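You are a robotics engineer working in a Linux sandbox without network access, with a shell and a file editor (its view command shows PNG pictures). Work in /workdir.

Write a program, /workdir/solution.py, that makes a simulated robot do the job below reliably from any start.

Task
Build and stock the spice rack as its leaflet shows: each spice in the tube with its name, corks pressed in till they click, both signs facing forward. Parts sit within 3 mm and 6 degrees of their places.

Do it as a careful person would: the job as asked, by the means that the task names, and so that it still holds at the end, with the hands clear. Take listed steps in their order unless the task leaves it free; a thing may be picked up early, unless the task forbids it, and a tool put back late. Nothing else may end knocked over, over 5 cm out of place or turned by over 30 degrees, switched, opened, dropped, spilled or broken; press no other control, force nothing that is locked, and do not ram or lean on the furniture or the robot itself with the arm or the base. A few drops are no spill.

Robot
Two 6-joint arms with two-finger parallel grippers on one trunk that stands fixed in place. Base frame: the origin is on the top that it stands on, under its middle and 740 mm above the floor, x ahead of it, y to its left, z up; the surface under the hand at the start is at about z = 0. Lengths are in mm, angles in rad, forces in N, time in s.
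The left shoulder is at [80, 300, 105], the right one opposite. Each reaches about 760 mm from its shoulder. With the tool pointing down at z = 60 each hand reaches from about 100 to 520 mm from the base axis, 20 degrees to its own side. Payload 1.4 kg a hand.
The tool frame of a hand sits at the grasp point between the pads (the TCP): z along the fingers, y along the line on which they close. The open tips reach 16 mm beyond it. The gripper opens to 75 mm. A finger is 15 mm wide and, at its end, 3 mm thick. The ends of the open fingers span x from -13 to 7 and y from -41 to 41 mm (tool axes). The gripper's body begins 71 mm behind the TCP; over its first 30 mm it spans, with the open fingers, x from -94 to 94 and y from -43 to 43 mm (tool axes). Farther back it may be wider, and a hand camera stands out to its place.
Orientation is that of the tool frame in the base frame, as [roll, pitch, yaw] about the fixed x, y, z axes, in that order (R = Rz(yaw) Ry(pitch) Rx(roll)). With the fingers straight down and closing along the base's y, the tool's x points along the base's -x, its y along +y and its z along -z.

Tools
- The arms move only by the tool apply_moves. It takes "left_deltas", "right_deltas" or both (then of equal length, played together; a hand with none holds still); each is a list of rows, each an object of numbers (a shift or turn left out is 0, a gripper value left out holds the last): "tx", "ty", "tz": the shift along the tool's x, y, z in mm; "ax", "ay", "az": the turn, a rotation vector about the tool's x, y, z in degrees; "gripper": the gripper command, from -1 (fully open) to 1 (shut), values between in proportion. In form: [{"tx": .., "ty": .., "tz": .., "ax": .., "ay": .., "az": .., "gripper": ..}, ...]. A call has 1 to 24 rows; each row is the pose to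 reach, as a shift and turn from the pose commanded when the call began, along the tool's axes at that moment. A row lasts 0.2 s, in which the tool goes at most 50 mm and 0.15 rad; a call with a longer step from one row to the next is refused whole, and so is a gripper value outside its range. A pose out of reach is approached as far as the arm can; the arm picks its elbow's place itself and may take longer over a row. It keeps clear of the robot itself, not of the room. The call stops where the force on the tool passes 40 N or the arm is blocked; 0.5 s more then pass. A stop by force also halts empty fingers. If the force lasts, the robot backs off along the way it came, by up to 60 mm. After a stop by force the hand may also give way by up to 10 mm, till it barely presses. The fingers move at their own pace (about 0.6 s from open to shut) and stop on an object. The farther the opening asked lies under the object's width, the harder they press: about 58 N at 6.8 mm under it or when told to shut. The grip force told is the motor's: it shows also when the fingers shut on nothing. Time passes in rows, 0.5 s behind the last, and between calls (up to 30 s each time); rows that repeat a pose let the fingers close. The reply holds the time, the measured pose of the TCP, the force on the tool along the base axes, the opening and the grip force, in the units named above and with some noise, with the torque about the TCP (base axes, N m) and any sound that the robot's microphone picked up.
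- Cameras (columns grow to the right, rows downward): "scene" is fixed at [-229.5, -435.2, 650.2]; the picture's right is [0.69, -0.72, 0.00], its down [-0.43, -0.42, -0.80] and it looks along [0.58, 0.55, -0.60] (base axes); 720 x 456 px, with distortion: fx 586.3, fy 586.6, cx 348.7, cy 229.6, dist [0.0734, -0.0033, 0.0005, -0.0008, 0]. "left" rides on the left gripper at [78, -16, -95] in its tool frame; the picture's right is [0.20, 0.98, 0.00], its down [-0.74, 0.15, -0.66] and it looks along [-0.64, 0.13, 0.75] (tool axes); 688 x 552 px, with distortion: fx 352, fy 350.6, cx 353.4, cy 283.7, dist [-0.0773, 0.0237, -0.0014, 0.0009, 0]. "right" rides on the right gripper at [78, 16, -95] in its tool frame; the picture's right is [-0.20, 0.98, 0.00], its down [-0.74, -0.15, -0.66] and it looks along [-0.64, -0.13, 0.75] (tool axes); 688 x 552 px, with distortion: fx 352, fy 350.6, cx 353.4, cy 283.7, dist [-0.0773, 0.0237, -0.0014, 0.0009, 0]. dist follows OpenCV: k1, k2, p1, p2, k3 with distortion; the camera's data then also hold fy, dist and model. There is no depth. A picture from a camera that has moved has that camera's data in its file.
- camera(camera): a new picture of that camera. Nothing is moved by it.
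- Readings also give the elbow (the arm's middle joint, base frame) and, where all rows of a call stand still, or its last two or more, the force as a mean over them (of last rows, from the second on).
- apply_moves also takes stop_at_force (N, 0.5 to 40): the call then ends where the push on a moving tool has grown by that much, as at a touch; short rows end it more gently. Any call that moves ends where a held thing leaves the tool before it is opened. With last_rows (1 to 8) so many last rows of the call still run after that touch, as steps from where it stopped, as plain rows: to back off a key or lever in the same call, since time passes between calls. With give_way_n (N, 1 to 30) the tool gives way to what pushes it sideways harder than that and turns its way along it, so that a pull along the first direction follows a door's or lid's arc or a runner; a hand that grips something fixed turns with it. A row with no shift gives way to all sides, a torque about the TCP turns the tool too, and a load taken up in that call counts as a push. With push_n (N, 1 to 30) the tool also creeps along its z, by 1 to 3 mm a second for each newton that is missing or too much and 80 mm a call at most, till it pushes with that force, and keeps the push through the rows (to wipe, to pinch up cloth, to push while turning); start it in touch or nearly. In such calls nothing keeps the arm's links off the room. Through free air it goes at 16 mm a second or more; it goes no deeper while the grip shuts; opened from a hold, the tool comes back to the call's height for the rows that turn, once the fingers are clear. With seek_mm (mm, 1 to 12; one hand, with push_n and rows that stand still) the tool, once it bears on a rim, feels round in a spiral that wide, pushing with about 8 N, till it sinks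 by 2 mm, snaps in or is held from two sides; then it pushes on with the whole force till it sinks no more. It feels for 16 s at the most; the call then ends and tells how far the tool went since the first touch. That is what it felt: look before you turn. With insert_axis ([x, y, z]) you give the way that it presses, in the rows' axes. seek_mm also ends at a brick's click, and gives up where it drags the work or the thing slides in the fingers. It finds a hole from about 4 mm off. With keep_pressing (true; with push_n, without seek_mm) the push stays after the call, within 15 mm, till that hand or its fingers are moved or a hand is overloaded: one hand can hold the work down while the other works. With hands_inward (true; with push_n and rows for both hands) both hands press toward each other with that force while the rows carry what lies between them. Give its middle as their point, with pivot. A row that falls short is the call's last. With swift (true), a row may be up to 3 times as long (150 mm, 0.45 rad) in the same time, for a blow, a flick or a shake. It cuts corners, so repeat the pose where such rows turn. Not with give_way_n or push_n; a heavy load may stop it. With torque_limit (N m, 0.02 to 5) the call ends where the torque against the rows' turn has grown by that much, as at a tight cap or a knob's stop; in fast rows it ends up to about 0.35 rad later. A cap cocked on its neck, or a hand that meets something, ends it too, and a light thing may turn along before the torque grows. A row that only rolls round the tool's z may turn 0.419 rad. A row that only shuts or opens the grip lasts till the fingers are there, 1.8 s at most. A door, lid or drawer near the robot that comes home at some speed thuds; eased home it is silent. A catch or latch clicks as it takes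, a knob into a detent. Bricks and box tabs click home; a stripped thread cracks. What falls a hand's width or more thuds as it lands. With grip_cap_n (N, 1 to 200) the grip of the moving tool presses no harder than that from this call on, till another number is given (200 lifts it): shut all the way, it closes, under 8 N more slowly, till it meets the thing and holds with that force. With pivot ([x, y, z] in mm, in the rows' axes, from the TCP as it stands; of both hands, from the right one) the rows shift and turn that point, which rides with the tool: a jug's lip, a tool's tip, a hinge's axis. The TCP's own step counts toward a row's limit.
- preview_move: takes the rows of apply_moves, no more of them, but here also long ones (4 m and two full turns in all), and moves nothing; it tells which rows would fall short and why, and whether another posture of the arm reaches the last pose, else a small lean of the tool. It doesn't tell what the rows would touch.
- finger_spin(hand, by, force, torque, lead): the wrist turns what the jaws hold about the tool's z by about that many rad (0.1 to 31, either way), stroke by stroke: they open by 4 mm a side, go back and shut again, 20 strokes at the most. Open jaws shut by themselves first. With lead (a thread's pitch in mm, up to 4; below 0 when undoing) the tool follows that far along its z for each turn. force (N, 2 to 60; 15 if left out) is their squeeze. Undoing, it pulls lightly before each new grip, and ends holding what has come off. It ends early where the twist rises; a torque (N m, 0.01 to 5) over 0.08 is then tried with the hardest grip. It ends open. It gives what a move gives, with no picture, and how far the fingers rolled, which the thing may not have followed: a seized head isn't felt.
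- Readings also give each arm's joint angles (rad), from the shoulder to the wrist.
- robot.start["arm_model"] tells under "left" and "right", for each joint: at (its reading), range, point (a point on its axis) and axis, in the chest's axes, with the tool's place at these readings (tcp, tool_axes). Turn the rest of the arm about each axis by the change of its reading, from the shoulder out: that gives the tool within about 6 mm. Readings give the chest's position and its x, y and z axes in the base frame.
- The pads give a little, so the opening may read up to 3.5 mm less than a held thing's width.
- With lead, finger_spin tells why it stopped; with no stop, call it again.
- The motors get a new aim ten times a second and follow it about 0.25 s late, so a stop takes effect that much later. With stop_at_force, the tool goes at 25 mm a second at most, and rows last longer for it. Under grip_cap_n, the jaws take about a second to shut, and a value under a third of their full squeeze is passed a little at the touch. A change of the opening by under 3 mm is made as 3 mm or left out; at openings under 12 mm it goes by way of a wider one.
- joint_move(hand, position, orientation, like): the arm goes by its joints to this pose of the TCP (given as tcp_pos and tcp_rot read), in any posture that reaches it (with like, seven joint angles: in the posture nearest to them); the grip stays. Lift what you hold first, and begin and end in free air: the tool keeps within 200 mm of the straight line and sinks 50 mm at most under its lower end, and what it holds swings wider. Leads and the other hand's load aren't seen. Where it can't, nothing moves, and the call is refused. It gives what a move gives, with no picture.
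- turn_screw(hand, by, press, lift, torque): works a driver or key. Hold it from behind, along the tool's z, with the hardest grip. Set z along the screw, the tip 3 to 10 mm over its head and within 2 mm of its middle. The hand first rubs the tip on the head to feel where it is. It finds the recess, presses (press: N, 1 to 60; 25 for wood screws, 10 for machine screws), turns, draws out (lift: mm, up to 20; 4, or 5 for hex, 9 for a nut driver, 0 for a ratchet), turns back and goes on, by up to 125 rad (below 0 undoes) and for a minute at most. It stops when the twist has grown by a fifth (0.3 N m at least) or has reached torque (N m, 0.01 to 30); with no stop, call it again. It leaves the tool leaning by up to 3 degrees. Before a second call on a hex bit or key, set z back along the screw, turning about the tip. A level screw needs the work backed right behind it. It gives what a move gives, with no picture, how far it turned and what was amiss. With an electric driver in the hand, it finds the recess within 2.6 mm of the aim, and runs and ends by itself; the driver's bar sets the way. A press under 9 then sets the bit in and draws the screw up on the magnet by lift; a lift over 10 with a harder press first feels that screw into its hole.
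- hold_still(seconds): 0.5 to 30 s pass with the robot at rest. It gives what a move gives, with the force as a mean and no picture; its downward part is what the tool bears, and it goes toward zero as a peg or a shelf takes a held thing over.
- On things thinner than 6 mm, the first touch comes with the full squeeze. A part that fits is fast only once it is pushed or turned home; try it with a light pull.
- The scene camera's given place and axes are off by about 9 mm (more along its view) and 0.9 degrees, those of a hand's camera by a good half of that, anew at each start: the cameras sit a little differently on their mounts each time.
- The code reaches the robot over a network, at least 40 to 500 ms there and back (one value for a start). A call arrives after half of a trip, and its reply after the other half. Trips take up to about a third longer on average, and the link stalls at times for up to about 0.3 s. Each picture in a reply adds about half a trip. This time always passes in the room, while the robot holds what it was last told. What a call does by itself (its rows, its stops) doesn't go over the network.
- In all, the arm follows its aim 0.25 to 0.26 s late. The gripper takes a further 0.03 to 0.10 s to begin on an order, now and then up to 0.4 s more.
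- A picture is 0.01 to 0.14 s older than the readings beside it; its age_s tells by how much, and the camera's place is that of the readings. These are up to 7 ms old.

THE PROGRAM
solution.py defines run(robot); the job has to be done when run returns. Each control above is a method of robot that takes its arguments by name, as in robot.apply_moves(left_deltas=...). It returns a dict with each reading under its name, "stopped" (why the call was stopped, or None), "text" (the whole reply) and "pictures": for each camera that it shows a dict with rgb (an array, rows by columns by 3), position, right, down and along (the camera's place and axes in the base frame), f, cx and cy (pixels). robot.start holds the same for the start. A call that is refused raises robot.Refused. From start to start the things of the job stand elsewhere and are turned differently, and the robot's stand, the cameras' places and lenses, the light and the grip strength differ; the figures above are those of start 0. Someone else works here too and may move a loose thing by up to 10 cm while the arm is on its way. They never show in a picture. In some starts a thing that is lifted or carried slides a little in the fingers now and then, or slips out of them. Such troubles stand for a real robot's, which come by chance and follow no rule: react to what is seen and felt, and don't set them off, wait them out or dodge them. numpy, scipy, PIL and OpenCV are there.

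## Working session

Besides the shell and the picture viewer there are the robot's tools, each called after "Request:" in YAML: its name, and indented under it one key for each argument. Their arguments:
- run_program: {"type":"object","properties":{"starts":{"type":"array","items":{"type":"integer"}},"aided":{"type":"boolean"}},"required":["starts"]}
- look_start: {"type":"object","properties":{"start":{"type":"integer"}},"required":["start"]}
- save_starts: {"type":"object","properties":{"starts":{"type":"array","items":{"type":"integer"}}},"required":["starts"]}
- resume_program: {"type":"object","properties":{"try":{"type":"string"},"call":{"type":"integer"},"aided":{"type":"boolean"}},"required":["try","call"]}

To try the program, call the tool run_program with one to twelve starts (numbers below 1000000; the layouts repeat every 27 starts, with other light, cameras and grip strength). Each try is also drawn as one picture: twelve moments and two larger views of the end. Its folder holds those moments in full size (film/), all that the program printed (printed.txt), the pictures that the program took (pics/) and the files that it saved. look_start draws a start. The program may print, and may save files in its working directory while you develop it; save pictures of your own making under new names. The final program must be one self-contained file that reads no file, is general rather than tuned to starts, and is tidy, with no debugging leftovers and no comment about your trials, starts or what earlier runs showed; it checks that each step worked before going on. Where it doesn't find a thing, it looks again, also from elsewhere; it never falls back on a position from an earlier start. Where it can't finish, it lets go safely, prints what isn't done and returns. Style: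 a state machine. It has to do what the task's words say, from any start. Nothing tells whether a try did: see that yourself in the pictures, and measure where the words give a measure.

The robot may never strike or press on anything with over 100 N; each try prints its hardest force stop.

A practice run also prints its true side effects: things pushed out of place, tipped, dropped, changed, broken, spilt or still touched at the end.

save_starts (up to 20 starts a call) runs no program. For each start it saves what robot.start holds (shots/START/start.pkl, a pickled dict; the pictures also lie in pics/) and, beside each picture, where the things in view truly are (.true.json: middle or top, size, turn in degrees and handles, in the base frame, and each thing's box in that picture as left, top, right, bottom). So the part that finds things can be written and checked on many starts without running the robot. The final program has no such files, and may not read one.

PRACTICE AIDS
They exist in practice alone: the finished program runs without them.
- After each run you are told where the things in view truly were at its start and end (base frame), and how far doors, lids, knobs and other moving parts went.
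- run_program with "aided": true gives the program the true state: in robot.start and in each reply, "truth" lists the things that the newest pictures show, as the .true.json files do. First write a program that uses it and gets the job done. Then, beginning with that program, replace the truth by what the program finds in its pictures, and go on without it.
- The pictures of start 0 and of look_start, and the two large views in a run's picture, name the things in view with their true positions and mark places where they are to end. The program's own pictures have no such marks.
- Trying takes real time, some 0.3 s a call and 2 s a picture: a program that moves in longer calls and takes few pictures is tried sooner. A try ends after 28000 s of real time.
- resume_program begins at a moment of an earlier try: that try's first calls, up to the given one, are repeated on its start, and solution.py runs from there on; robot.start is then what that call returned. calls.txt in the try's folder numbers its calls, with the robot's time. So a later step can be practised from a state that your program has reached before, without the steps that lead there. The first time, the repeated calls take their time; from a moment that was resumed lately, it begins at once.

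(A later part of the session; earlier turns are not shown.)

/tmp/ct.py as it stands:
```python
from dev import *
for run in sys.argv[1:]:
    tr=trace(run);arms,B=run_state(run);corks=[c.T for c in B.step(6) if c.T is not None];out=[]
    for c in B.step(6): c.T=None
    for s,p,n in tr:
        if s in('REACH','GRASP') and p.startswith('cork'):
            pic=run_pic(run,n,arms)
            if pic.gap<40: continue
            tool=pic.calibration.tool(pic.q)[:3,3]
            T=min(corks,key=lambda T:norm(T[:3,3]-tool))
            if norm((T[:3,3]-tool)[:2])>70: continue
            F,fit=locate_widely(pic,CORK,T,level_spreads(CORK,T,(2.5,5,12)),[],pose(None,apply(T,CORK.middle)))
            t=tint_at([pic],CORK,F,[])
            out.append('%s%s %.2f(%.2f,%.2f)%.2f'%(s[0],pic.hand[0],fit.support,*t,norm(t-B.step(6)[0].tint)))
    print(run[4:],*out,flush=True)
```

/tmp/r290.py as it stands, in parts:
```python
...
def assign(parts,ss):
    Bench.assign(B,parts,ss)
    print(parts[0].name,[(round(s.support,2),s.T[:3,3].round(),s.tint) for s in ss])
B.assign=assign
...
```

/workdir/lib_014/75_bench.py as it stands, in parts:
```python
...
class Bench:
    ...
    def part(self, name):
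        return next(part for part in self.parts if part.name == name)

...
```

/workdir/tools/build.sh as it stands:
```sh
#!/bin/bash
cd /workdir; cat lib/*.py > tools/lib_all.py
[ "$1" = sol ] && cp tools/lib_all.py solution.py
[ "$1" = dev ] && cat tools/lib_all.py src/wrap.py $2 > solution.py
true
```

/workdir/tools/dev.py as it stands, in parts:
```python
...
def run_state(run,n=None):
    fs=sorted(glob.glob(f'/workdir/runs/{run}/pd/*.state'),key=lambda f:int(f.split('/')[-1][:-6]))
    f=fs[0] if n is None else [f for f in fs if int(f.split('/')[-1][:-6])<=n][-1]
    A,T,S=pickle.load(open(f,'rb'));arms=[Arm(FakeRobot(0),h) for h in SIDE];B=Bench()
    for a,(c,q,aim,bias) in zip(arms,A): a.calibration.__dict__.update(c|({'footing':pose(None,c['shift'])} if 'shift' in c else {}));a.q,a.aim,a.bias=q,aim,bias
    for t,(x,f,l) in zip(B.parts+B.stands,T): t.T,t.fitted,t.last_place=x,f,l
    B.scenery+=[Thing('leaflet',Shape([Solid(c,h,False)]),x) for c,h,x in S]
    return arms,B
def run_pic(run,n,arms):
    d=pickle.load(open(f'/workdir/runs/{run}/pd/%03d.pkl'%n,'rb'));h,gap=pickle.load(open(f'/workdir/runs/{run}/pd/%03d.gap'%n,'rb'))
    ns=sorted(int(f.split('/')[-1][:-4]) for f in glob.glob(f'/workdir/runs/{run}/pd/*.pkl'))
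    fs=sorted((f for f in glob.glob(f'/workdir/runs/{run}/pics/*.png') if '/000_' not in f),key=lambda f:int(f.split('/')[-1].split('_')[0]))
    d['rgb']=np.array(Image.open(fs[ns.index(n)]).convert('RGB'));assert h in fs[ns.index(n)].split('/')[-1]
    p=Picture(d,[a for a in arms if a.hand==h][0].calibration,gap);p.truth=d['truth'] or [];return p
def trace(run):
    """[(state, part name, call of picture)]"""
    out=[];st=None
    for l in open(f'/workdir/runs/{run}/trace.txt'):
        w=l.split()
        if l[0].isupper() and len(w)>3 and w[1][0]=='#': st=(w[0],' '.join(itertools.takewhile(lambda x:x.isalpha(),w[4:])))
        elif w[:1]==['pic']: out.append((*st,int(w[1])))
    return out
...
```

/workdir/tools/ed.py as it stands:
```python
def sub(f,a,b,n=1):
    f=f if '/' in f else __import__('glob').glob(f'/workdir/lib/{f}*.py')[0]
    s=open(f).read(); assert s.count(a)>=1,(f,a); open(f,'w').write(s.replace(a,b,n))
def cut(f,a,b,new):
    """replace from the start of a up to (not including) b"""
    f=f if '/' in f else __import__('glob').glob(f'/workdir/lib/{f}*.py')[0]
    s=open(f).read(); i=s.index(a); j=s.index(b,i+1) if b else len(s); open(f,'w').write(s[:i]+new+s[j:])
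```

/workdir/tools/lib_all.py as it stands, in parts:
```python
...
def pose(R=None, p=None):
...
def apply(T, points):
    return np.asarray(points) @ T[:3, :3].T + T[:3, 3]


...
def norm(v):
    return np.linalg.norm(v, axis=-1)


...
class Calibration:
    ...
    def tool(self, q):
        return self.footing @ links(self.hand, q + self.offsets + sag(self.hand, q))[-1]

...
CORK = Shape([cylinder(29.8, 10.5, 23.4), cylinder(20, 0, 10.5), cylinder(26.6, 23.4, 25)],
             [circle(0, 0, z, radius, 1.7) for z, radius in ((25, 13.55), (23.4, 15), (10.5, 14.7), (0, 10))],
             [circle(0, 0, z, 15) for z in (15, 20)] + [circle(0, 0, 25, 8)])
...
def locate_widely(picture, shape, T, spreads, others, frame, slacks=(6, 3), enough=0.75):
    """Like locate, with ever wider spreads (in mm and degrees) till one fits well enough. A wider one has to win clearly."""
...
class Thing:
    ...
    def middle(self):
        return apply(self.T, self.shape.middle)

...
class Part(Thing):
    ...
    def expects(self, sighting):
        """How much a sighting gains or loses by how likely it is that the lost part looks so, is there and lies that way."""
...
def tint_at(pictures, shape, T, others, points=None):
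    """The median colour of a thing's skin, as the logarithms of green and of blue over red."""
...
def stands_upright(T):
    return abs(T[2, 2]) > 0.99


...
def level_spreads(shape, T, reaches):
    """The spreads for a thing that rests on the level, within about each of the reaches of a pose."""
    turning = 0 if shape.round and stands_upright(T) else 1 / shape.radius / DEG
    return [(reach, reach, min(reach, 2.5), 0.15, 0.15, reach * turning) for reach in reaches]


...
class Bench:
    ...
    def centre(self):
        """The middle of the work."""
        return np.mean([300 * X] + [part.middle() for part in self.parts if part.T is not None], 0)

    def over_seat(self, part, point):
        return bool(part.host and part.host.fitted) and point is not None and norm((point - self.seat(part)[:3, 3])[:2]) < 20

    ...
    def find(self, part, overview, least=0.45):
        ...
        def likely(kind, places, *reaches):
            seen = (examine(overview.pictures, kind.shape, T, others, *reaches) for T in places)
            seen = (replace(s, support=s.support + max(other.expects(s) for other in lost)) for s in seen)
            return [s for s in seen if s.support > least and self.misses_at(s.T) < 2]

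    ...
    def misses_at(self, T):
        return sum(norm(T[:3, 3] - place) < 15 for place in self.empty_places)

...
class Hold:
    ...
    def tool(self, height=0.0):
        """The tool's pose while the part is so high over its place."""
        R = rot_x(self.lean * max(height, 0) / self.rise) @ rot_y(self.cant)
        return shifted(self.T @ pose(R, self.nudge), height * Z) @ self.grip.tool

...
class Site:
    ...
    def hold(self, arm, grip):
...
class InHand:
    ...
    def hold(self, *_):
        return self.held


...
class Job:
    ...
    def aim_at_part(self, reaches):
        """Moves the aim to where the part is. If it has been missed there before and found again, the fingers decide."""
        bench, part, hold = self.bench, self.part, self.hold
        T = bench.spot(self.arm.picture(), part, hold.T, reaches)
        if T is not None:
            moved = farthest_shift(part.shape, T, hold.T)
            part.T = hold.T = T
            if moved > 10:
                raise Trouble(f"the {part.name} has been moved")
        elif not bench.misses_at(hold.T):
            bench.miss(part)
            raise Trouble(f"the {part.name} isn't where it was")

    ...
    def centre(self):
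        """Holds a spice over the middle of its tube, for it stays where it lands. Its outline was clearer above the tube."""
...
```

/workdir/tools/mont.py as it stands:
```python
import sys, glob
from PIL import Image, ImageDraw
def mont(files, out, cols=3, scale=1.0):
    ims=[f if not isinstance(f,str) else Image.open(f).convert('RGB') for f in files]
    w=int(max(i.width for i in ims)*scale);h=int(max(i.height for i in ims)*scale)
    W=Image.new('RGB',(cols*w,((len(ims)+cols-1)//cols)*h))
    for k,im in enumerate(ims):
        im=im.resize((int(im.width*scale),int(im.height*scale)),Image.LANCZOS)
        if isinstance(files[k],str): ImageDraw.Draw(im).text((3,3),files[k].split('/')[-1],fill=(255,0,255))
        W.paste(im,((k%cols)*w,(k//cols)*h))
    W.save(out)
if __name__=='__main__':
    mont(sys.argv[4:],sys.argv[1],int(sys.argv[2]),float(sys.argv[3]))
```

```bash
cd /workdir && sed -i 's/    print(parts\[0\].name,/    parts and print(parts[0].name,/' /tmp/r290.py; (time tools/py /tmp/r290.py 045_start290) > /tmp/r290.txt 2>&1 &
sleep 2; cd /workdir; time tools/py /tmp/ct.py $(ls runs | grep -E '^04[134]_'); wait; cat /tmp/r290.txt
```

```text
start235 Rl 0.71(-0.36,-0.86)0.16 Gl 0.77(-0.36,-0.88)0.17 Rr 0.85(-0.31,-0.69)0.03 Gr 0.75(-0.31,-0.71)0.02 Rl 0.70(-0.32,-0.79)0.07 Gl 0.80(-0.33,-0.81)0.10
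start236 Rl 0.65(-0.34,-0.82)0.11 Gl 0.74(-0.37,-0.85)0.15
start237 Rr 0.86(-0.30,-0.71)0.02 Gr 0.75(-0.34,-0.79)0.09 Rl 0.71(-0.35,-0.86)0.15 Gl 0.73(-0.34,-0.83)0.12
start238 Rl 0.76(-0.37,-0.87)0.17 Gl 0.82(-0.36,-0.87)0.17 Rl 0.19(-0.23,-0.63)0.11 Rl 0.82(-0.37,-0.93)0.23 Gl 0.85(-0.38,-0.94)0.24 Rl 0.22(-0.16,-0.39)0.36 Gl 0.28(-0.19,-0.39)0.34
start239 Rl 0.83(-0.38,-0.87)0.17 Gl 0.84(-0.37,-0.84)0.14 Rl 0.80(-0.34,-0.78)0.08 Gl 0.83(-0.34,-0.75)0.05 Rl 0.84(-0.38,-0.88)0.19 Gl 0.84(-0.37,-0.85)0.15
start240 Rl 0.74(-0.31,-0.81)0.09 Gl 0.88(-0.33,-0.81)0.10 Rl 0.79(-0.35,-0.86)0.15 Gl 0.85(-0.35,-0.84)0.14 Rl 0.75(-0.34,-0.86)0.15 Gl 0.84(-0.33,-0.83)0.12
start241 Rl 0.79(-0.29,-0.78)0.06 Gl 0.80(-0.29,-0.76)0.04 Rr 0.30(-0.27,-0.72)0.02 Rl 0.81(-0.30,-0.77)0.06 Gl 0.83(-0.30,-0.76)0.04 Rr 0.36(-0.31,-0.82)0.10 Gr 0.27(-0.35,-0.87)0.16
start242 Rr 0.83(-0.33,-0.81)0.10 Gr 0.78(-0.29,-0.73)0.01 Rl 0.71(-0.25,-0.65)0.08 Gl 0.75(-0.25,-0.61)0.12 Rr 0.78(-0.28,-0.77)0.05 Gr 0.86(-0.31,-0.80)0.08
start243 Rl 0.85(-0.30,-0.80)0.08 Gl 0.84(-0.32,-0.86)0.14 Rl 0.76(-0.32,-0.81)0.09 Gl 0.85(-0.30,-0.79)0.07 Rl 0.82(-0.30,-0.80)0.08 Gl 0.86(-0.29,-0.82)0.10
start244 Rl 0.78(-0.32,-0.83)0.11 Gl 0.85(-0.32,-0.83)0.11 Rl 0.75(-0.31,-0.81)0.09 Gl 0.83(-0.31,-0.80)0.08 Rl 0.78(-0.27,-0.71)0.02 Rl 0.76(-0.27,-0.72)0.02 Rl 0.77(-0.28,-0.75)0.03 Gl 0.76(-0.29,-0.82)0.10
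start245 Rl 0.33(-0.62,-1.14)0.54 Rl 0.80(-0.31,-0.76)0.04 Gl 0.81(-0.32,-0.75)0.04 Rl 0.77(-0.30,-0.74)0.02 Gl 0.78(-0.30,-0.74)0.02 Rl 0.28(-0.58,-1.08)0.46 Gl 0.29(-0.65,-1.17)0.58
start246 Rl 0.71(-0.33,-0.81)0.10 Gl 0.79(-0.35,-0.81)0.10 Rl 0.69(-0.38,-0.89)0.19 Gl 0.73(-0.36,-0.85)0.15
start259 Rl 0.74(-0.23,-0.64)0.10 Gl 0.85(-0.25,-0.67)0.07 Rl 0.83(-0.33,-0.82)0.10 Gl 0.81(-0.33,-0.86)0.15 Rl 0.80(-0.30,-0.79)0.07 Gl 0.81(-0.30,-0.77)0.05
start260 Rl 0.76(-0.37,-0.87)0.17 Gl 0.83(-0.35,-0.86)0.15 Rr 0.81(-0.35,-0.88)0.17 Gr 0.80(-0.35,-0.84)0.13 Rl 0.76(-0.33,-0.82)0.11 Gl 0.82(-0.34,-0.82)0.11
start261 Rl 0.85(-0.29,-0.76)0.04 Gl 0.84(-0.29,-0.75)0.03 Rl 0.73(-0.30,-0.81)0.09 Gl 0.79(-0.30,-0.80)0.08 Rl 0.82(-0.29,-0.74)0.02 Gl 0.80(-0.27,-0.70)0.03
start262 Rl 0.76(-0.34,-0.85)0.14 Gl 0.75(-0.35,-0.83)0.13 Rl 0.69(-0.32,-0.84)0.12 Gl 0.84(-0.35,-0.86)0.15 Rr 0.83(-0.32,-0.78)0.07 Gr 0.84(-0.34,-0.77)0.07
start263 Rl 0.77(-0.32,-0.83)0.11 Gl 0.86(-0.31,-0.82)0.11 Rl 0.70(-0.31,-0.79)0.07 Gl 0.63(-0.31,-0.78)0.06
start264 Rl 0.82(-0.34,-0.79)0.08 Gl 0.78(-0.37,-0.90)0.20 Rl 0.74(-0.36,-0.87)0.16 Gl 0.74(-0.35,-0.89)0.18
start265 Rl 0.80(-0.39,-1.01)0.31 Gl 0.78(-0.41,-1.04)0.34 Rl 0.72(-0.39,-0.99)0.29 Gl 0.69(-0.43,-1.03)0.34 Rl 0.73(-0.38,-0.93)0.23 Gl 0.74(-0.39,-0.95)0.25
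start266 Rl 0.78(-0.38,-0.88)0.18 Gl 0.83(-0.37,-0.88)0.18 Rl 0.74(-0.36,-0.90)0.19 Gl 0.79(-0.38,-0.88)0.19 Rl 0.76(-0.34,-0.85)0.14 Gl 0.80(-0.35,-0.87)0.16
start267 Rl 0.77(-0.40,-0.97)0.27 Gl 0.83(-0.39,-0.96)0.26 Rl 0.81(-0.37,-0.90)0.20 Gl 0.86(-0.38,-0.92)0.22 Rl 0.82(-0.38,-0.94)0.23 Gl 0.78(-0.37,-0.91)0.21
start268 Rr 0.86(-0.29,-0.63)0.09 Gr 0.79(-0.28,-0.60)0.12 Rl 0.30(-0.30,-0.69)0.03 Rl 0.81(-0.40,-0.91)0.22 Gl 0.84(-0.41,-0.91)0.22 Rl 0.29(-0.38,-0.89)0.19 Gl 0.30(-0.40,-0.96)0.27
start269 Rl 0.74(-0.31,-0.77)0.05 Gl 0.76(-0.32,-0.75)0.04 Rr 0.79(-0.33,-0.90)0.19 Gr 0.75(-0.35,-0.92)0.21 Rr 0.79(-0.30,-0.80)0.09 Gr 0.82(-0.31,-0.82)0.10
start270 Rl 0.79(-0.38,-0.94)0.24 Gl 0.83(-0.38,-0.95)0.25 Rl 0.77(-0.37,-0.90)0.19 Gl 0.85(-0.36,-0.93)0.22 Rl 0.75(-0.38,-0.91)0.21 Gl 0.85(-0.37,-0.91)0.20
start271 Rl 0.79(-0.32,-0.84)0.12 Gl 0.80(-0.33,-0.87)0.16 Rl 0.73(-0.36,-0.96)0.25 Gl 0.78(-0.37,-0.97)0.26 Rl 0.74(-0.30,-0.83)0.11 Rl 0.75(-0.31,-0.84)0.12 Gl 0.72(-0.34,-0.93)0.22
start272 Rr 0.76(-0.34,-0.79)0.08 Gr 0.71(-0.34,-0.80)0.09 Rl 0.81(-0.40,-0.88)0.20 Gl 0.83(-0.39,-0.86)0.17 Rl 0.75(-0.36,-0.83)0.13 Gl 0.82(-0.38,-0.85)0.16
start273 Rl 0.70(-0.30,-0.75)0.03 Gl 0.81(-0.30,-0.72)0.01 Rl 0.77(-0.32,-0.79)0.08 Gl 0.74(-0.31,-0.73)0.02
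start274 Rl 0.76(-0.37,-0.89)0.19 Gl 0.84(-0.38,-0.90)0.20 Rl 0.82(-0.36,-0.89)0.18 Gl 0.86(-0.37,-0.88)0.18 Rl 0.81(-0.35,-0.88)0.18 Gl 0.78(-0.36,-0.88)0.17
start275 Rl 0.79(-0.31,-0.81)0.09 Gl 0.84(-0.32,-0.78)0.06 Rl 0.75(-0.32,-0.79)0.08 Gl 0.81(-0.31,-0.77)0.05 Rl 0.72(-0.31,-0.79)0.08 Gl 0.75(-0.31,-0.77)0.06
start276 Rl 0.82(-0.36,-0.91)0.20 Gl 0.86(-0.36,-0.88)0.17 Rl 0.82(-0.36,-0.91)0.21 Gl 0.87(-0.35,-0.88)0.18 Rl 0.69(-0.33,-0.86)0.14 Gl 0.84(-0.34,-0.85)0.14
start277 Rl 0.69(-0.32,-0.83)0.11 Gl 0.83(-0.32,-0.83)0.11 Rl 0.75(-0.35,-0.85)0.15 Gl 0.79(-0.35,-0.84)0.13 Rl 0.67(-0.34,-0.85)0.14 Gl 0.85(-0.34,-0.86)0.15
start278 Rl 0.80(-0.36,-0.90)0.19 Gl 0.85(-0.35,-0.88)0.17 Rl 0.75(-0.34,-0.88)0.17 Gl 0.27(-0.28,-0.76)0.05 Rr 0.75(-0.36,-0.89)0.18 Gr 0.84(-0.37,-0.91)0.21
start279 Rl 0.78(-0.32,-0.78)0.07 Gl 0.85(-0.30,-0.76)0.05 Rl 0.79(-0.30,-0.76)0.04 Gl 0.83(-0.32,-0.84)0.12 Rl 0.79(-0.30,-0.76)0.04 Gl 0.80(-0.29,-0.76)0.04
start280 Rl 0.80(-0.31,-0.78)0.06 Gl 0.84(-0.31,-0.79)0.07 Rl 0.75(-0.34,-0.80)0.09 Gl 0.79(-0.33,-0.78)0.07
start281 Rl 0.84(-0.32,-0.84)0.12 Gl 0.84(-0.32,-0.83)0.12 Rl 0.88(-0.33,-0.84)0.13 Gl 0.81(-0.36,-0.97)0.26 Rl 0.81(-0.35,-0.90)0.19 Gl 0.86(-0.34,-0.88)0.17
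start282 Rl 0.75(-0.30,-0.81)0.09 Gl 0.85(-0.31,-0.82)0.10 Rl 0.79(-0.32,-0.83)0.11 Gl 0.80(-0.32,-0.82)0.10 Rl 0.73(-0.31,-0.83)0.11 Gl 0.87(-0.31,-0.82)0.10
top rail [(0.84, array([249., 291.,  -0.]), array([-0.42, -0.83]))]
header sign [(0.8, array([436.,  69.,   5.]), array([-0.16, -0.37]))]
left upright [(0.75, array([358.,  50.,   6.]), array([-0.51, -1.03])), (0.68, array([365., 107.,   6.]), array([-0.49, -0.98]))]
price sign [(0.87, array([295.,  87.,   6.]), array([-0.3 , -0.91]))]
cinnamon [(0.81, array([426., 450.,   5.]), array([-0.55, -1.01])), (0.75, array([246., 450.,   4.]), array([-0.1 , -0.78])), (0.67, array([336., 449.,   5.]), array([-0.34, -0.74]))]
red tube [(0.82, array([174., 436.,   1.]), array([ 0.  , -0.49])), (0.81, array([138., 496.,   0.]), array([-0.06, -0.04])), (0.75, array([365., 560.,   0.]), array([-0.96, -1.29]))]
cork of the red tube [(0.57, array([129., 191.,  -0.]), array([-0.31, -0.75])), (0.52, array([353., -46.,   1.]), array([-0.32, -0.79]))]
2126 0.41 [ 446. -445.   -0.] [-0.17 -0.44] 0.31 right
2005 0.52 [353. -46.   1.] [-0.32 -0.79] 0.08 right
1573 0.57 [129. 191.  -0.] [-0.31 -0.75] 0.04 left
1468 0.36 [ 291. -412.   -1.] [-0.33 -1.04] 0.32 left
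1392 0.31 [413. -60.   0.] [-0.1  -0.22] 0.53 right
1350 0.34 [464. -81.  -0.] [-0.33 -0.82] 0.11 right
1269 0.31 [ 462. -152.    0.] [-0.3  -0.74] 0.02 right
1169 0.43 [166. 718.   0.] [-0.62 -1.44] 0.79 left
1136 0.43 [ 528. -448.   -0.] [-0.35 -0.62] 0.11 right
1134 0.27 [ 226. -174.   -0.] [-0.28 -0.69] 0.03 right
1065 0.32 [ 413. -174.   -0.] [-0.29 -0.71] 0.01 right
1034 0.26 [ 554. -457.    0.] [-0.33 -0.58] 0.15 right

real	1m7.792s
user	0m55.084s
sys	0m4.498s
real	0m50.279s
user	0m34.707s
sys	0m4.996s
```

```bash
cd /workdir; sed -n 1,49p lib/60_parts.py | grep -n "" | sed -n 1,49p | cut -d: -f2-; sed -n 78,118p lib/60_parts.py; sed -n 148,175p lib/60_parts.py; cat > /tmp/ring.py <<'EOF'
from dev import *
run='045_start290';arms,B=run_state(run)
for n in (525,576,581,663,667,692,697):
    pic=run_pic(run,n,arms);tool=pic.calibration.tool(pic.q)[:3,3]
    T=pose(None,[446,-445,0]) if 530<n<690 else pose(None,[544,1,0]) if n>690 else pose(None,[528,-448,0])
    F,fit=locate_widely(pic,CORK,T,level_spreads(CORK,T,(2.5,5,12)),[],pose(None,apply(T,CORK.middle)))
    print(n,tool.round(),F[:3,3].round(),'%.2f'%fit.support,fit.count,tint_at([pic],CORK,F,[]))
EOF
tools/py /tmp/ring.py; grep -h "   sightings cork" runs/04[0134]_*/trace.txt | awk '{for(i=1;i<=NF;i++) if($i~/@/) print $i}' | sort -n | head -24 | tr '\n' ' '
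```

```text
# ---------------------------------------------------------------------------------------------
# The parts of the job
# ---------------------------------------------------------------------------------------------

STANDING = np.eye(4)


@dataclass(eq=False)
class Grip:
    """A way to hold a part: the tool's pose in the part's frame. With a skew, the pads aren't square to the part yet."""
    shape: Shape
    tool: np.ndarray
    width: float
    opening: float
    cost: float
    give: float = 4.5
    exit_angles: tuple = (0, 30, -30, 60, -60, 85, -85)
    skew: np.ndarray = None

    def fits(self, gap):
        """Whether the shut fingers stand as far apart as they would on the part."""
        return self.holds(gap) and self.width - self.give < gap < self.width + 2.5

    def holds(self, gap):
        """Whether there is anything between the shut fingers."""
        return gap > min(self.width / 3, 4)

    def as_taken(self, tool):
        """The grip that comes of shutting at this pose: the pads centre the part and square it up."""
        x, _, z, _, tilt, _ = untwist(inv(self.tool) @ tool)
        square = self.tool if self.skew is None else inv(self.skew) @ self.tool
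        return replace(self, tool=square @ twist([x, 0, z, 0, tilt, 0]), skew=None)

    def exits(self):
        """The straight moves that take the fingers off the part, in tool axes."""
        found = []
        for way in (rot_y(angle * DEG) @ -Z for angle in self.exit_angles):
            for distance in range(40, 125, 5):
                tool = self.tool @ pose(None, distance * way)
                if palm_clearance(self.shape, tool) < 8:
                    break
                if self.shape.distance(apply(tool, np.vstack(FINGER_PIECES[:2]))).min() > 10:
                    found.append(distance * way)
                    break
        return found




def header_grips():
    """Grips by the faces, from above or from a side, each with the fingers as far in as the palm allows."""
    grips = []
    for heading, tilt, off in itertools.product((0, 180), range(-60, 101, 10), (0, 15, 30)):
        places = ((side * off, 0, z) for z in range(95, 165, 5) for side in (1, -1))
        tried = (make_grip(HEADER, p, heading, tilt, 3, off / 15 + abs(tilt) / 40, play=11) for p in places)
        grips += itertools.islice((grip for grip in tried if palm_clearance(HEADER, grip.tool) > 10), 1)
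    return grips


@dataclass(eq=False)
class Kind:
    """How a sort of part is handled."""
    shape: Shape
    grips: list
    turns: int                      # in how many turns about its z it looks alike
    entry: float = 0.0              # how far over its seat it meets the rim
    pushes: tuple = ()              # the forces that are tried to seat it
    drop: float = 0.0               # how far over its seat it is let go
    recession: float = 0.0          # how much farther off its rounded or ragged top makes it look
    squeeze: float = 200.0          # the most that it bears
    rests: tuple = (STANDING,)      # the poses in which it can stay on the table
    reversible: bool = False        # whether its two ends are alike
    leans: tuple = (0.0,)           # how it may lean on its way into a slot or out of one
    cant: float = 0.0               # by how much one corner is lowered to find a slot
    sweep: float = 0.0              # how far that corner is moved to find the slot's end
    doubt: float = 4.0              # how far over its seat it may seem to be when it is home
    play: float = 2.8               # how far off its seat it may look once it has been let go
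    slouch: float = 0.0             # how far its middle leans back when it rests in its slot
    likeness: float = 0.4           # the least share of its edges that a close look has to show
    certainty: float = 0.75         # the share of its edges that shows that it hasn't slid far in the fingers
    tint_play: float = 0.35         # how far off its tint may look before that counts against it

    def alike(self, T):
        poses = [T @ pose(rot_z(2 * math.pi * k / self.turns)) for k in range(self.turns)]
        if self.reversible and abs(T[2, 2]) < 0.7:
            poses += [P @ pose(rot_x(math.pi), self.shape.height * Z) for P in poses]
        return poses


def base_grips():
    """Grips on a wall between two sockets, with a finger in each."""
    grips = (make_grip(BASE, (x, side * (tilt / 6 - 2.5), 15), 90 * side, tilt, 33, abs(tilt) / 10, 12.5, play=7, depth=2)
             for x, side, tilt in itertools.product((-26, 26), (-1, 1), (-8, 0, 8)))
    return [replace(grip, give=11, exit_angles=(0,)) for grip in grips]


BASE_KIND = Kind(BASE, base_grips(), 1, likeness=0.55)
UPRIGHT_KIND = Kind(UPRIGHT, leaning_grips(UPRIGHT, 48 * Z, 90, range(0, 50, 7), 20, 12, floor=20, play=10)
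                    + fallen_grips(UPRIGHT, 49, 46), 2, 11, (12,), rests=(STANDING, fallen(UPRIGHT)), reversible=True)
RAIL_KIND = Kind(RAIL, rail_grips(), 2, 12, (12,), likeness=0.66)
TUBE_KIND = rolling_kind(TUBE, leaning_grips(TUBE, 91 * Z, 0, range(-42, 71, 7), 20, 28, floor=77), 90,
                         entry=72, pushes=(5,), tint_play=0.62)
CORK_KIND = rolling_kind(CORK, cork_grips(), 18, entry=10.5, pushes=(12, 20, 26, 32), tint_play=0.2)
BARK_KIND = stick_kind(BARK, recession=1.0, certainty=0.6)
PODS_KIND = stick_kind(PODS, recession=1.1, certainty=0.46)
STALK_KIND = stick_kind(STALK, recession=2.1, certainty=0.56)
PRICE_KIND = Kind(PRICE, leaning_grips(PRICE, (0, -5, 31), 90, range(40, 61, 5), 50, 60, floor=18), 1, 12, (3,),
                  squeeze=10, rests=(), cant=6 * DEG, sweep=2)
HEADER_KIND = Kind(HEADER, header_grips(), 1, 12, (4,), rests=(), leans=(0.0, 5 * DEG, -5 * DEG),
                   cant=6 * DEG, sweep=5, play=3.9, slouch=1.5)


@dataclass(eq=False)
class Thing:
    name: str
    shape: Shape
525 [ 510. -456.   56.] [ 529. -446.   -1.] 0.36 139 [-0.12 -0.28]
576 [ 438. -459.   67.] [ 449. -444.    1.] 0.41 154 [-0.21 -0.54]
581 [ 446. -445.   27.] [ 447. -445.    0.] 0.35 151 [-0.19 -0.52]
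663 [ 412. -464.   54.] [ 445. -445.   -4.] 0.38 140 [-0.21 -0.56]
667 [ 437. -447.   23.] [ 447. -447.   -1.] 0.43 139 [-0.19 -0.45]
692 [513.   1.  62.] [546.   1.   1.] 0.86 146 [-0.36 -0.88]
697 [539.   1.  28.] [546.   2.   1.] 0.84 139 [-0.34 -0.82]
35@214,-364,14(-21,-59) 35@304,-361,0(-24,-58) 38@593,-450,0(-32,-57) 45@521,124,0(-27,-69) 46@119,55,0(-29,-73) 46@521,125,0(-32,-81) 47@219,82,0(-27,-67) 47@522,124,0(-32,-79) 49@219,82,0(-32,-78) 50@237,39,0(-23,-67) 51@219,81,0(-30,-73) 51@250,-9,0(-24,-66) 51@354,-46,0(-30,-81) 52@173,213,0(-30,-74) 53@492,-187,0(-31,-78) 54@113,99,0(-31,-75) 54@173,214,0(-26,-70) 54@209,17,0(-29,-76) 54@353,-46,0(-28,-77) 55@130,349,0(-28,-72) 55@219,81,0(-27,-66) 55@240,-141,0(-31,-76) 56@115,101,0(-27,-70) 56@120,146,0(-28,-67) 
```

```bash
cd /workdir && cat > /tmp/e1.py <<'EOF'
from ed import *
sub('60',"pushes=(12, 20, 26, 32), tint_play=0.2)","pushes=(12, 20, 26, 32), likeness=0.52, tint_play=0.2)")
sub('90','''        """Moves the aim to where the part is. If it has been missed there before and found again, the fingers decide."""
''','''        """Moves the aim to where the part is.

        If it has been missed there before and found again, the fingers decide; but a standing cork always shows well.
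        """
''')
sub('90',"        elif not bench.misses_at(hold.T):\n","        elif not bench.misses_at(hold.T) or part.shape is CORK and stands_upright(hold.T):\n")
sub('75','''            seen = (replace(s, support=s.support + max(other.expects(s) for other in lost)) for s in seen)
''','''            seen = (replace(s, support=s.support + max(other.expects(s) for other in lost) - self.remoteness(s)) for s in seen)
''')
sub('75','''    def over_seat(self, part, point):
''','''    def remoteness(self, sighting):
        """How much a sighting loses by being far from the work, among things that belong to other jobs."""
        return np.interp(norm(sighting.middle - self.centre()), (480, 680), (0, 0.2))

    def over_seat(self, part, point):
''')
EOF
PYTHONPATH=tools python /tmp/e1.py && cat > /tmp/far.py <<'EOF'
from dev import *
import re
out=[]
for run in sorted(glob.glob('/workdir/runs/04[0134]_*')):
    run=run.split('/')[-1];arms,B=run_state(run);c=B.centre()
    at=[np.array(m.split(),float) for m in re.findall(r'^REACH.*\[(.*)\]',open(f'/workdir/runs/{run}/trace.txt').read(),re.M)]
    d=[(round(norm(a-c)),round(norm(a-B.base.middle())),a.round().tolist()) for a in at]
    out.append((max(d),run))
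for o in sorted(out)[::-1][:14]: print(o)
arms,B=run_state('045_start290');print(B.centre(),[norm(np.array(p)-B.centre()) for p in ([446,-445,12],[528,-448,12],[544,1,12],[402,-310,12])])
EOF
tools/py /tmp/far.py
```

```text
((605, 547, [594.0, -451.0, 0.0]), '040_start216')
((529, 490, [364.0, 572.0, 0.0]), '040_start100')
((525, 493, [336.0, 572.0, -0.0]), '041_start235')
((502, 463, [364.0, 544.0, -0.0]), '043_start262')
((393, 303, [540.0, 359.0, 0.0]), '043_start260')
((382, 312, [623.0, -120.0, 1.0]), '041_start237')
((382, 312, [623.0, -121.0, 1.0]), '043_start264')
((379, 303, [505.0, 557.0, 0.0]), '044_start281')
((372, 325, [546.0, 2.0, -0.0]), '041_start236')
((371, 452, [167.0, -250.0, 0.0]), '041_start238')
((363, 362, [152.0, 554.0, 0.0]), '044_start279')
((361, 292, [458.0, 562.0, -1.0]), '040_start230')
((361, 273, [460.0, 456.0, 0.0]), '044_start272')
((361, 273, [460.0, 456.0, 0.0]), '041_start245')
[303.1  257.9   35.67] [np.float64(717.6697470834462), np.float64(741.2396247286197), np.float64(352.9754560633123), np.float64(576.9336583532594)]
```

View /workdir/runs/045_start292/film.png

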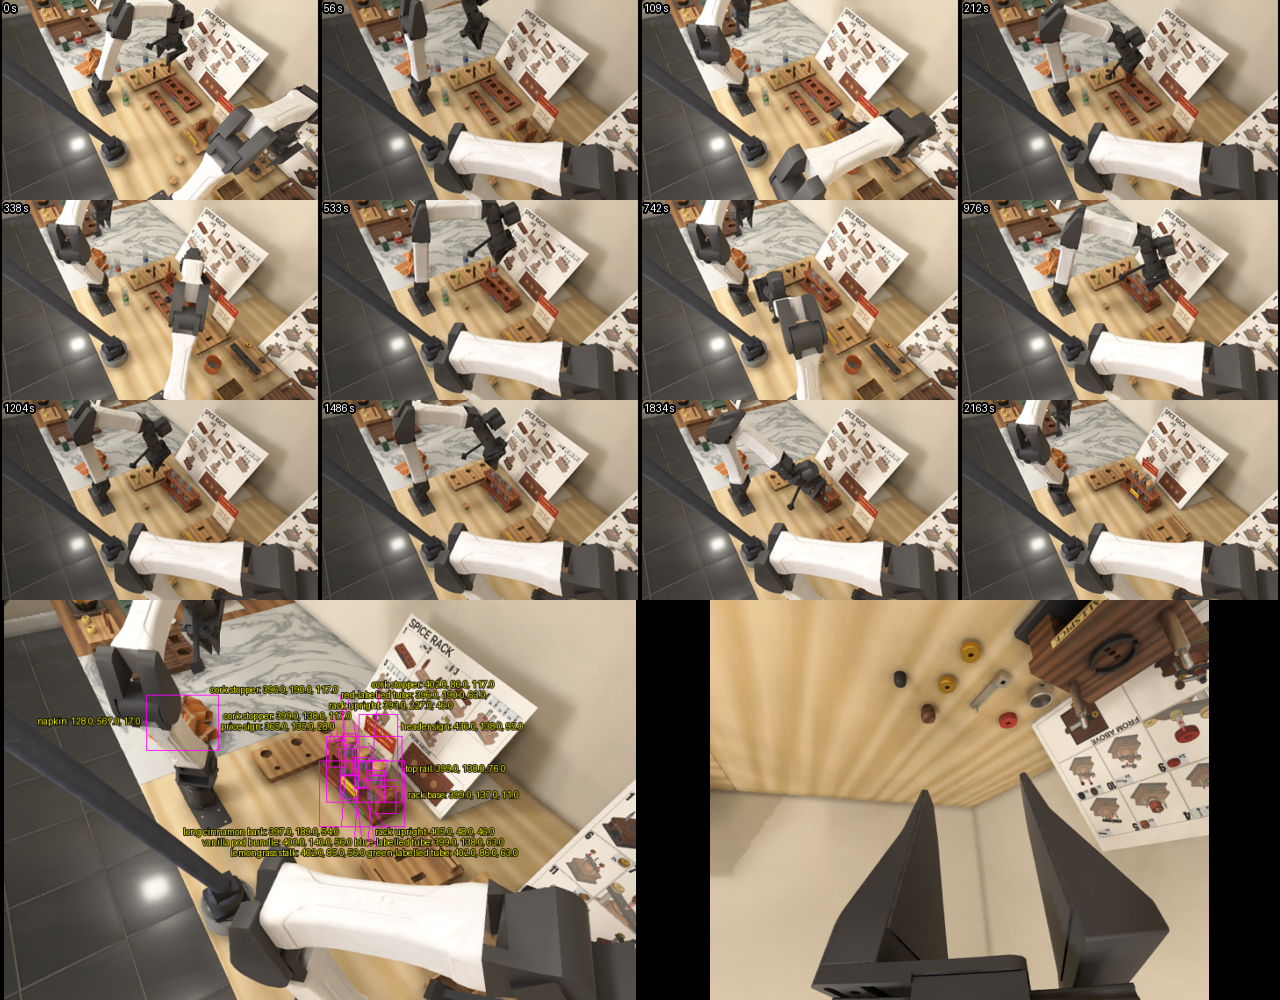

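```bash
cd /workdir && grep -n "left the tool" runs/045_start292/calls.txt | cut -c1-200; awk '$2>690 && $2<1010' runs/045_start292/calls.txt | grep -c camera; python - <<'EOF'
from PIL import Image,ImageDraw
import glob
C=[l.split() for l in open('runs/045_start292/calls.txt')]
cams=[(int(c[0]),float(c[1])) for c in C if c[3:4]==['camera']]
fs=sorted((f for f in glob.glob('runs/045_start292/pics/*.png') if '/000_' not in f),key=lambda f:int(f.split('/')[-1].split('_')[0]))
sel=[(f,c) for f,c in zip(fs,cams) if 725<c[1]<1030]
print(len(sel))
W,H=290,233
im=Image.new('RGB',(6*W,(len(sel)+5)//6*H))
for k,(f,c) in enumerate(sel):
    p=Image.open(f).convert('RGB').rotate(180).resize((W,H));ImageDraw.Draw(p).text((4,4),f.split('/')[-1]+' %d %d'%c,fill=(255,255,0))
    im.paste(p,(k%6*W,k//6*H))
im.save('view/a.png')
EOF
```

```text
25
24
```

View /workdir/view/a.png

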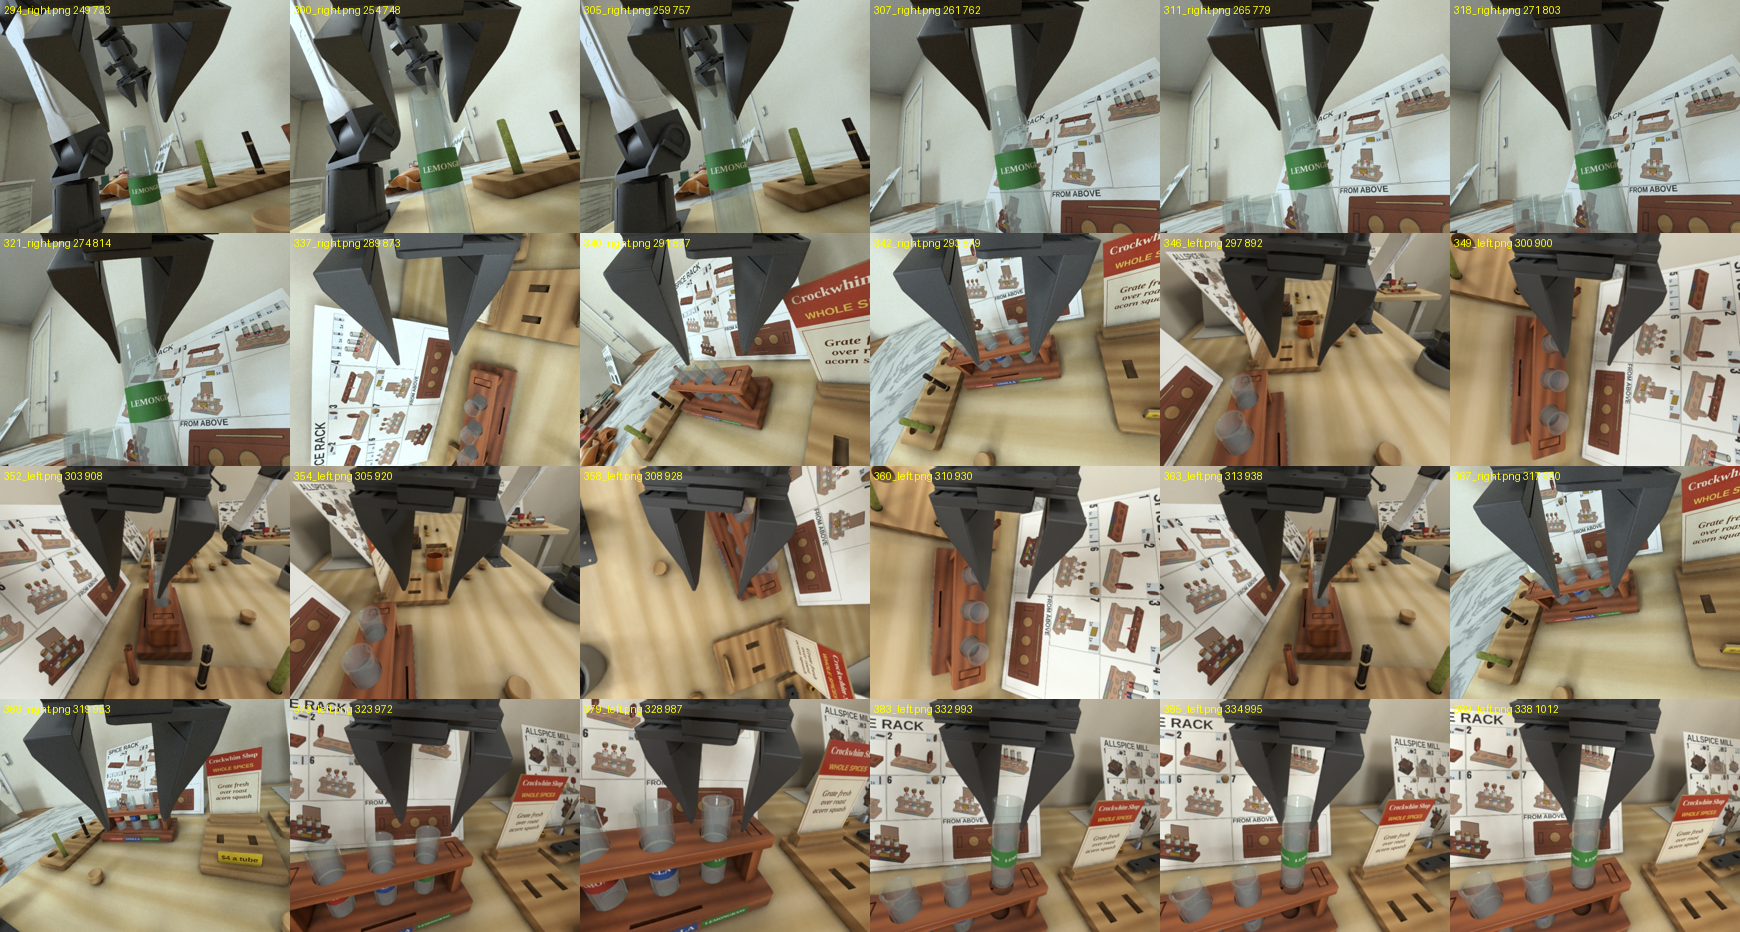

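```bash
cd /workdir && tools/build.sh sol && cp solution.py tools/sol_046.py && python -c "
s=open('solution.py').read();exec(compile(s,'s','exec'),{});print(max(map(len,s.split('\n'))))" && diff tools/sol_045.py solution.py
```

```text
130
1008c1008
< CORK_KIND = rolling_kind(CORK, cork_grips(), 18, entry=10.5, pushes=(12, 20, 26, 32), tint_play=0.2)
---
> CORK_KIND = rolling_kind(CORK, cork_grips(), 18, entry=10.5, pushes=(12, 20, 26, 32), likeness=0.52, tint_play=0.2)
1552a1553,1556
>     def remoteness(self, sighting):
>         """How much a sighting loses by being far from the work, among things that belong to other jobs."""
>         return np.interp(norm(sighting.middle - self.centre()), (480, 680), (0, 0.2))
> 
1663c1667
<             seen = (replace(s, support=s.support + max(other.expects(s) for other in lost)) for s in seen)
---
>             seen = (replace(s, support=s.support + max(other.expects(s) for other in lost) - self.remoteness(s)) for s in seen)
2482c2486,2489
<         """Moves the aim to where the part is. If it has been missed there before and found again, the fingers decide."""
---
>         """Moves the aim to where the part is.
> 
>         If it has been missed there before and found again, the fingers decide; but a standing cork always shows well.
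>         """
2490c2497
<         elif not bench.misses_at(hold.T):
---
>         elif not bench.misses_at(hold.T) or part.shape is CORK and stands_upright(hold.T):
```

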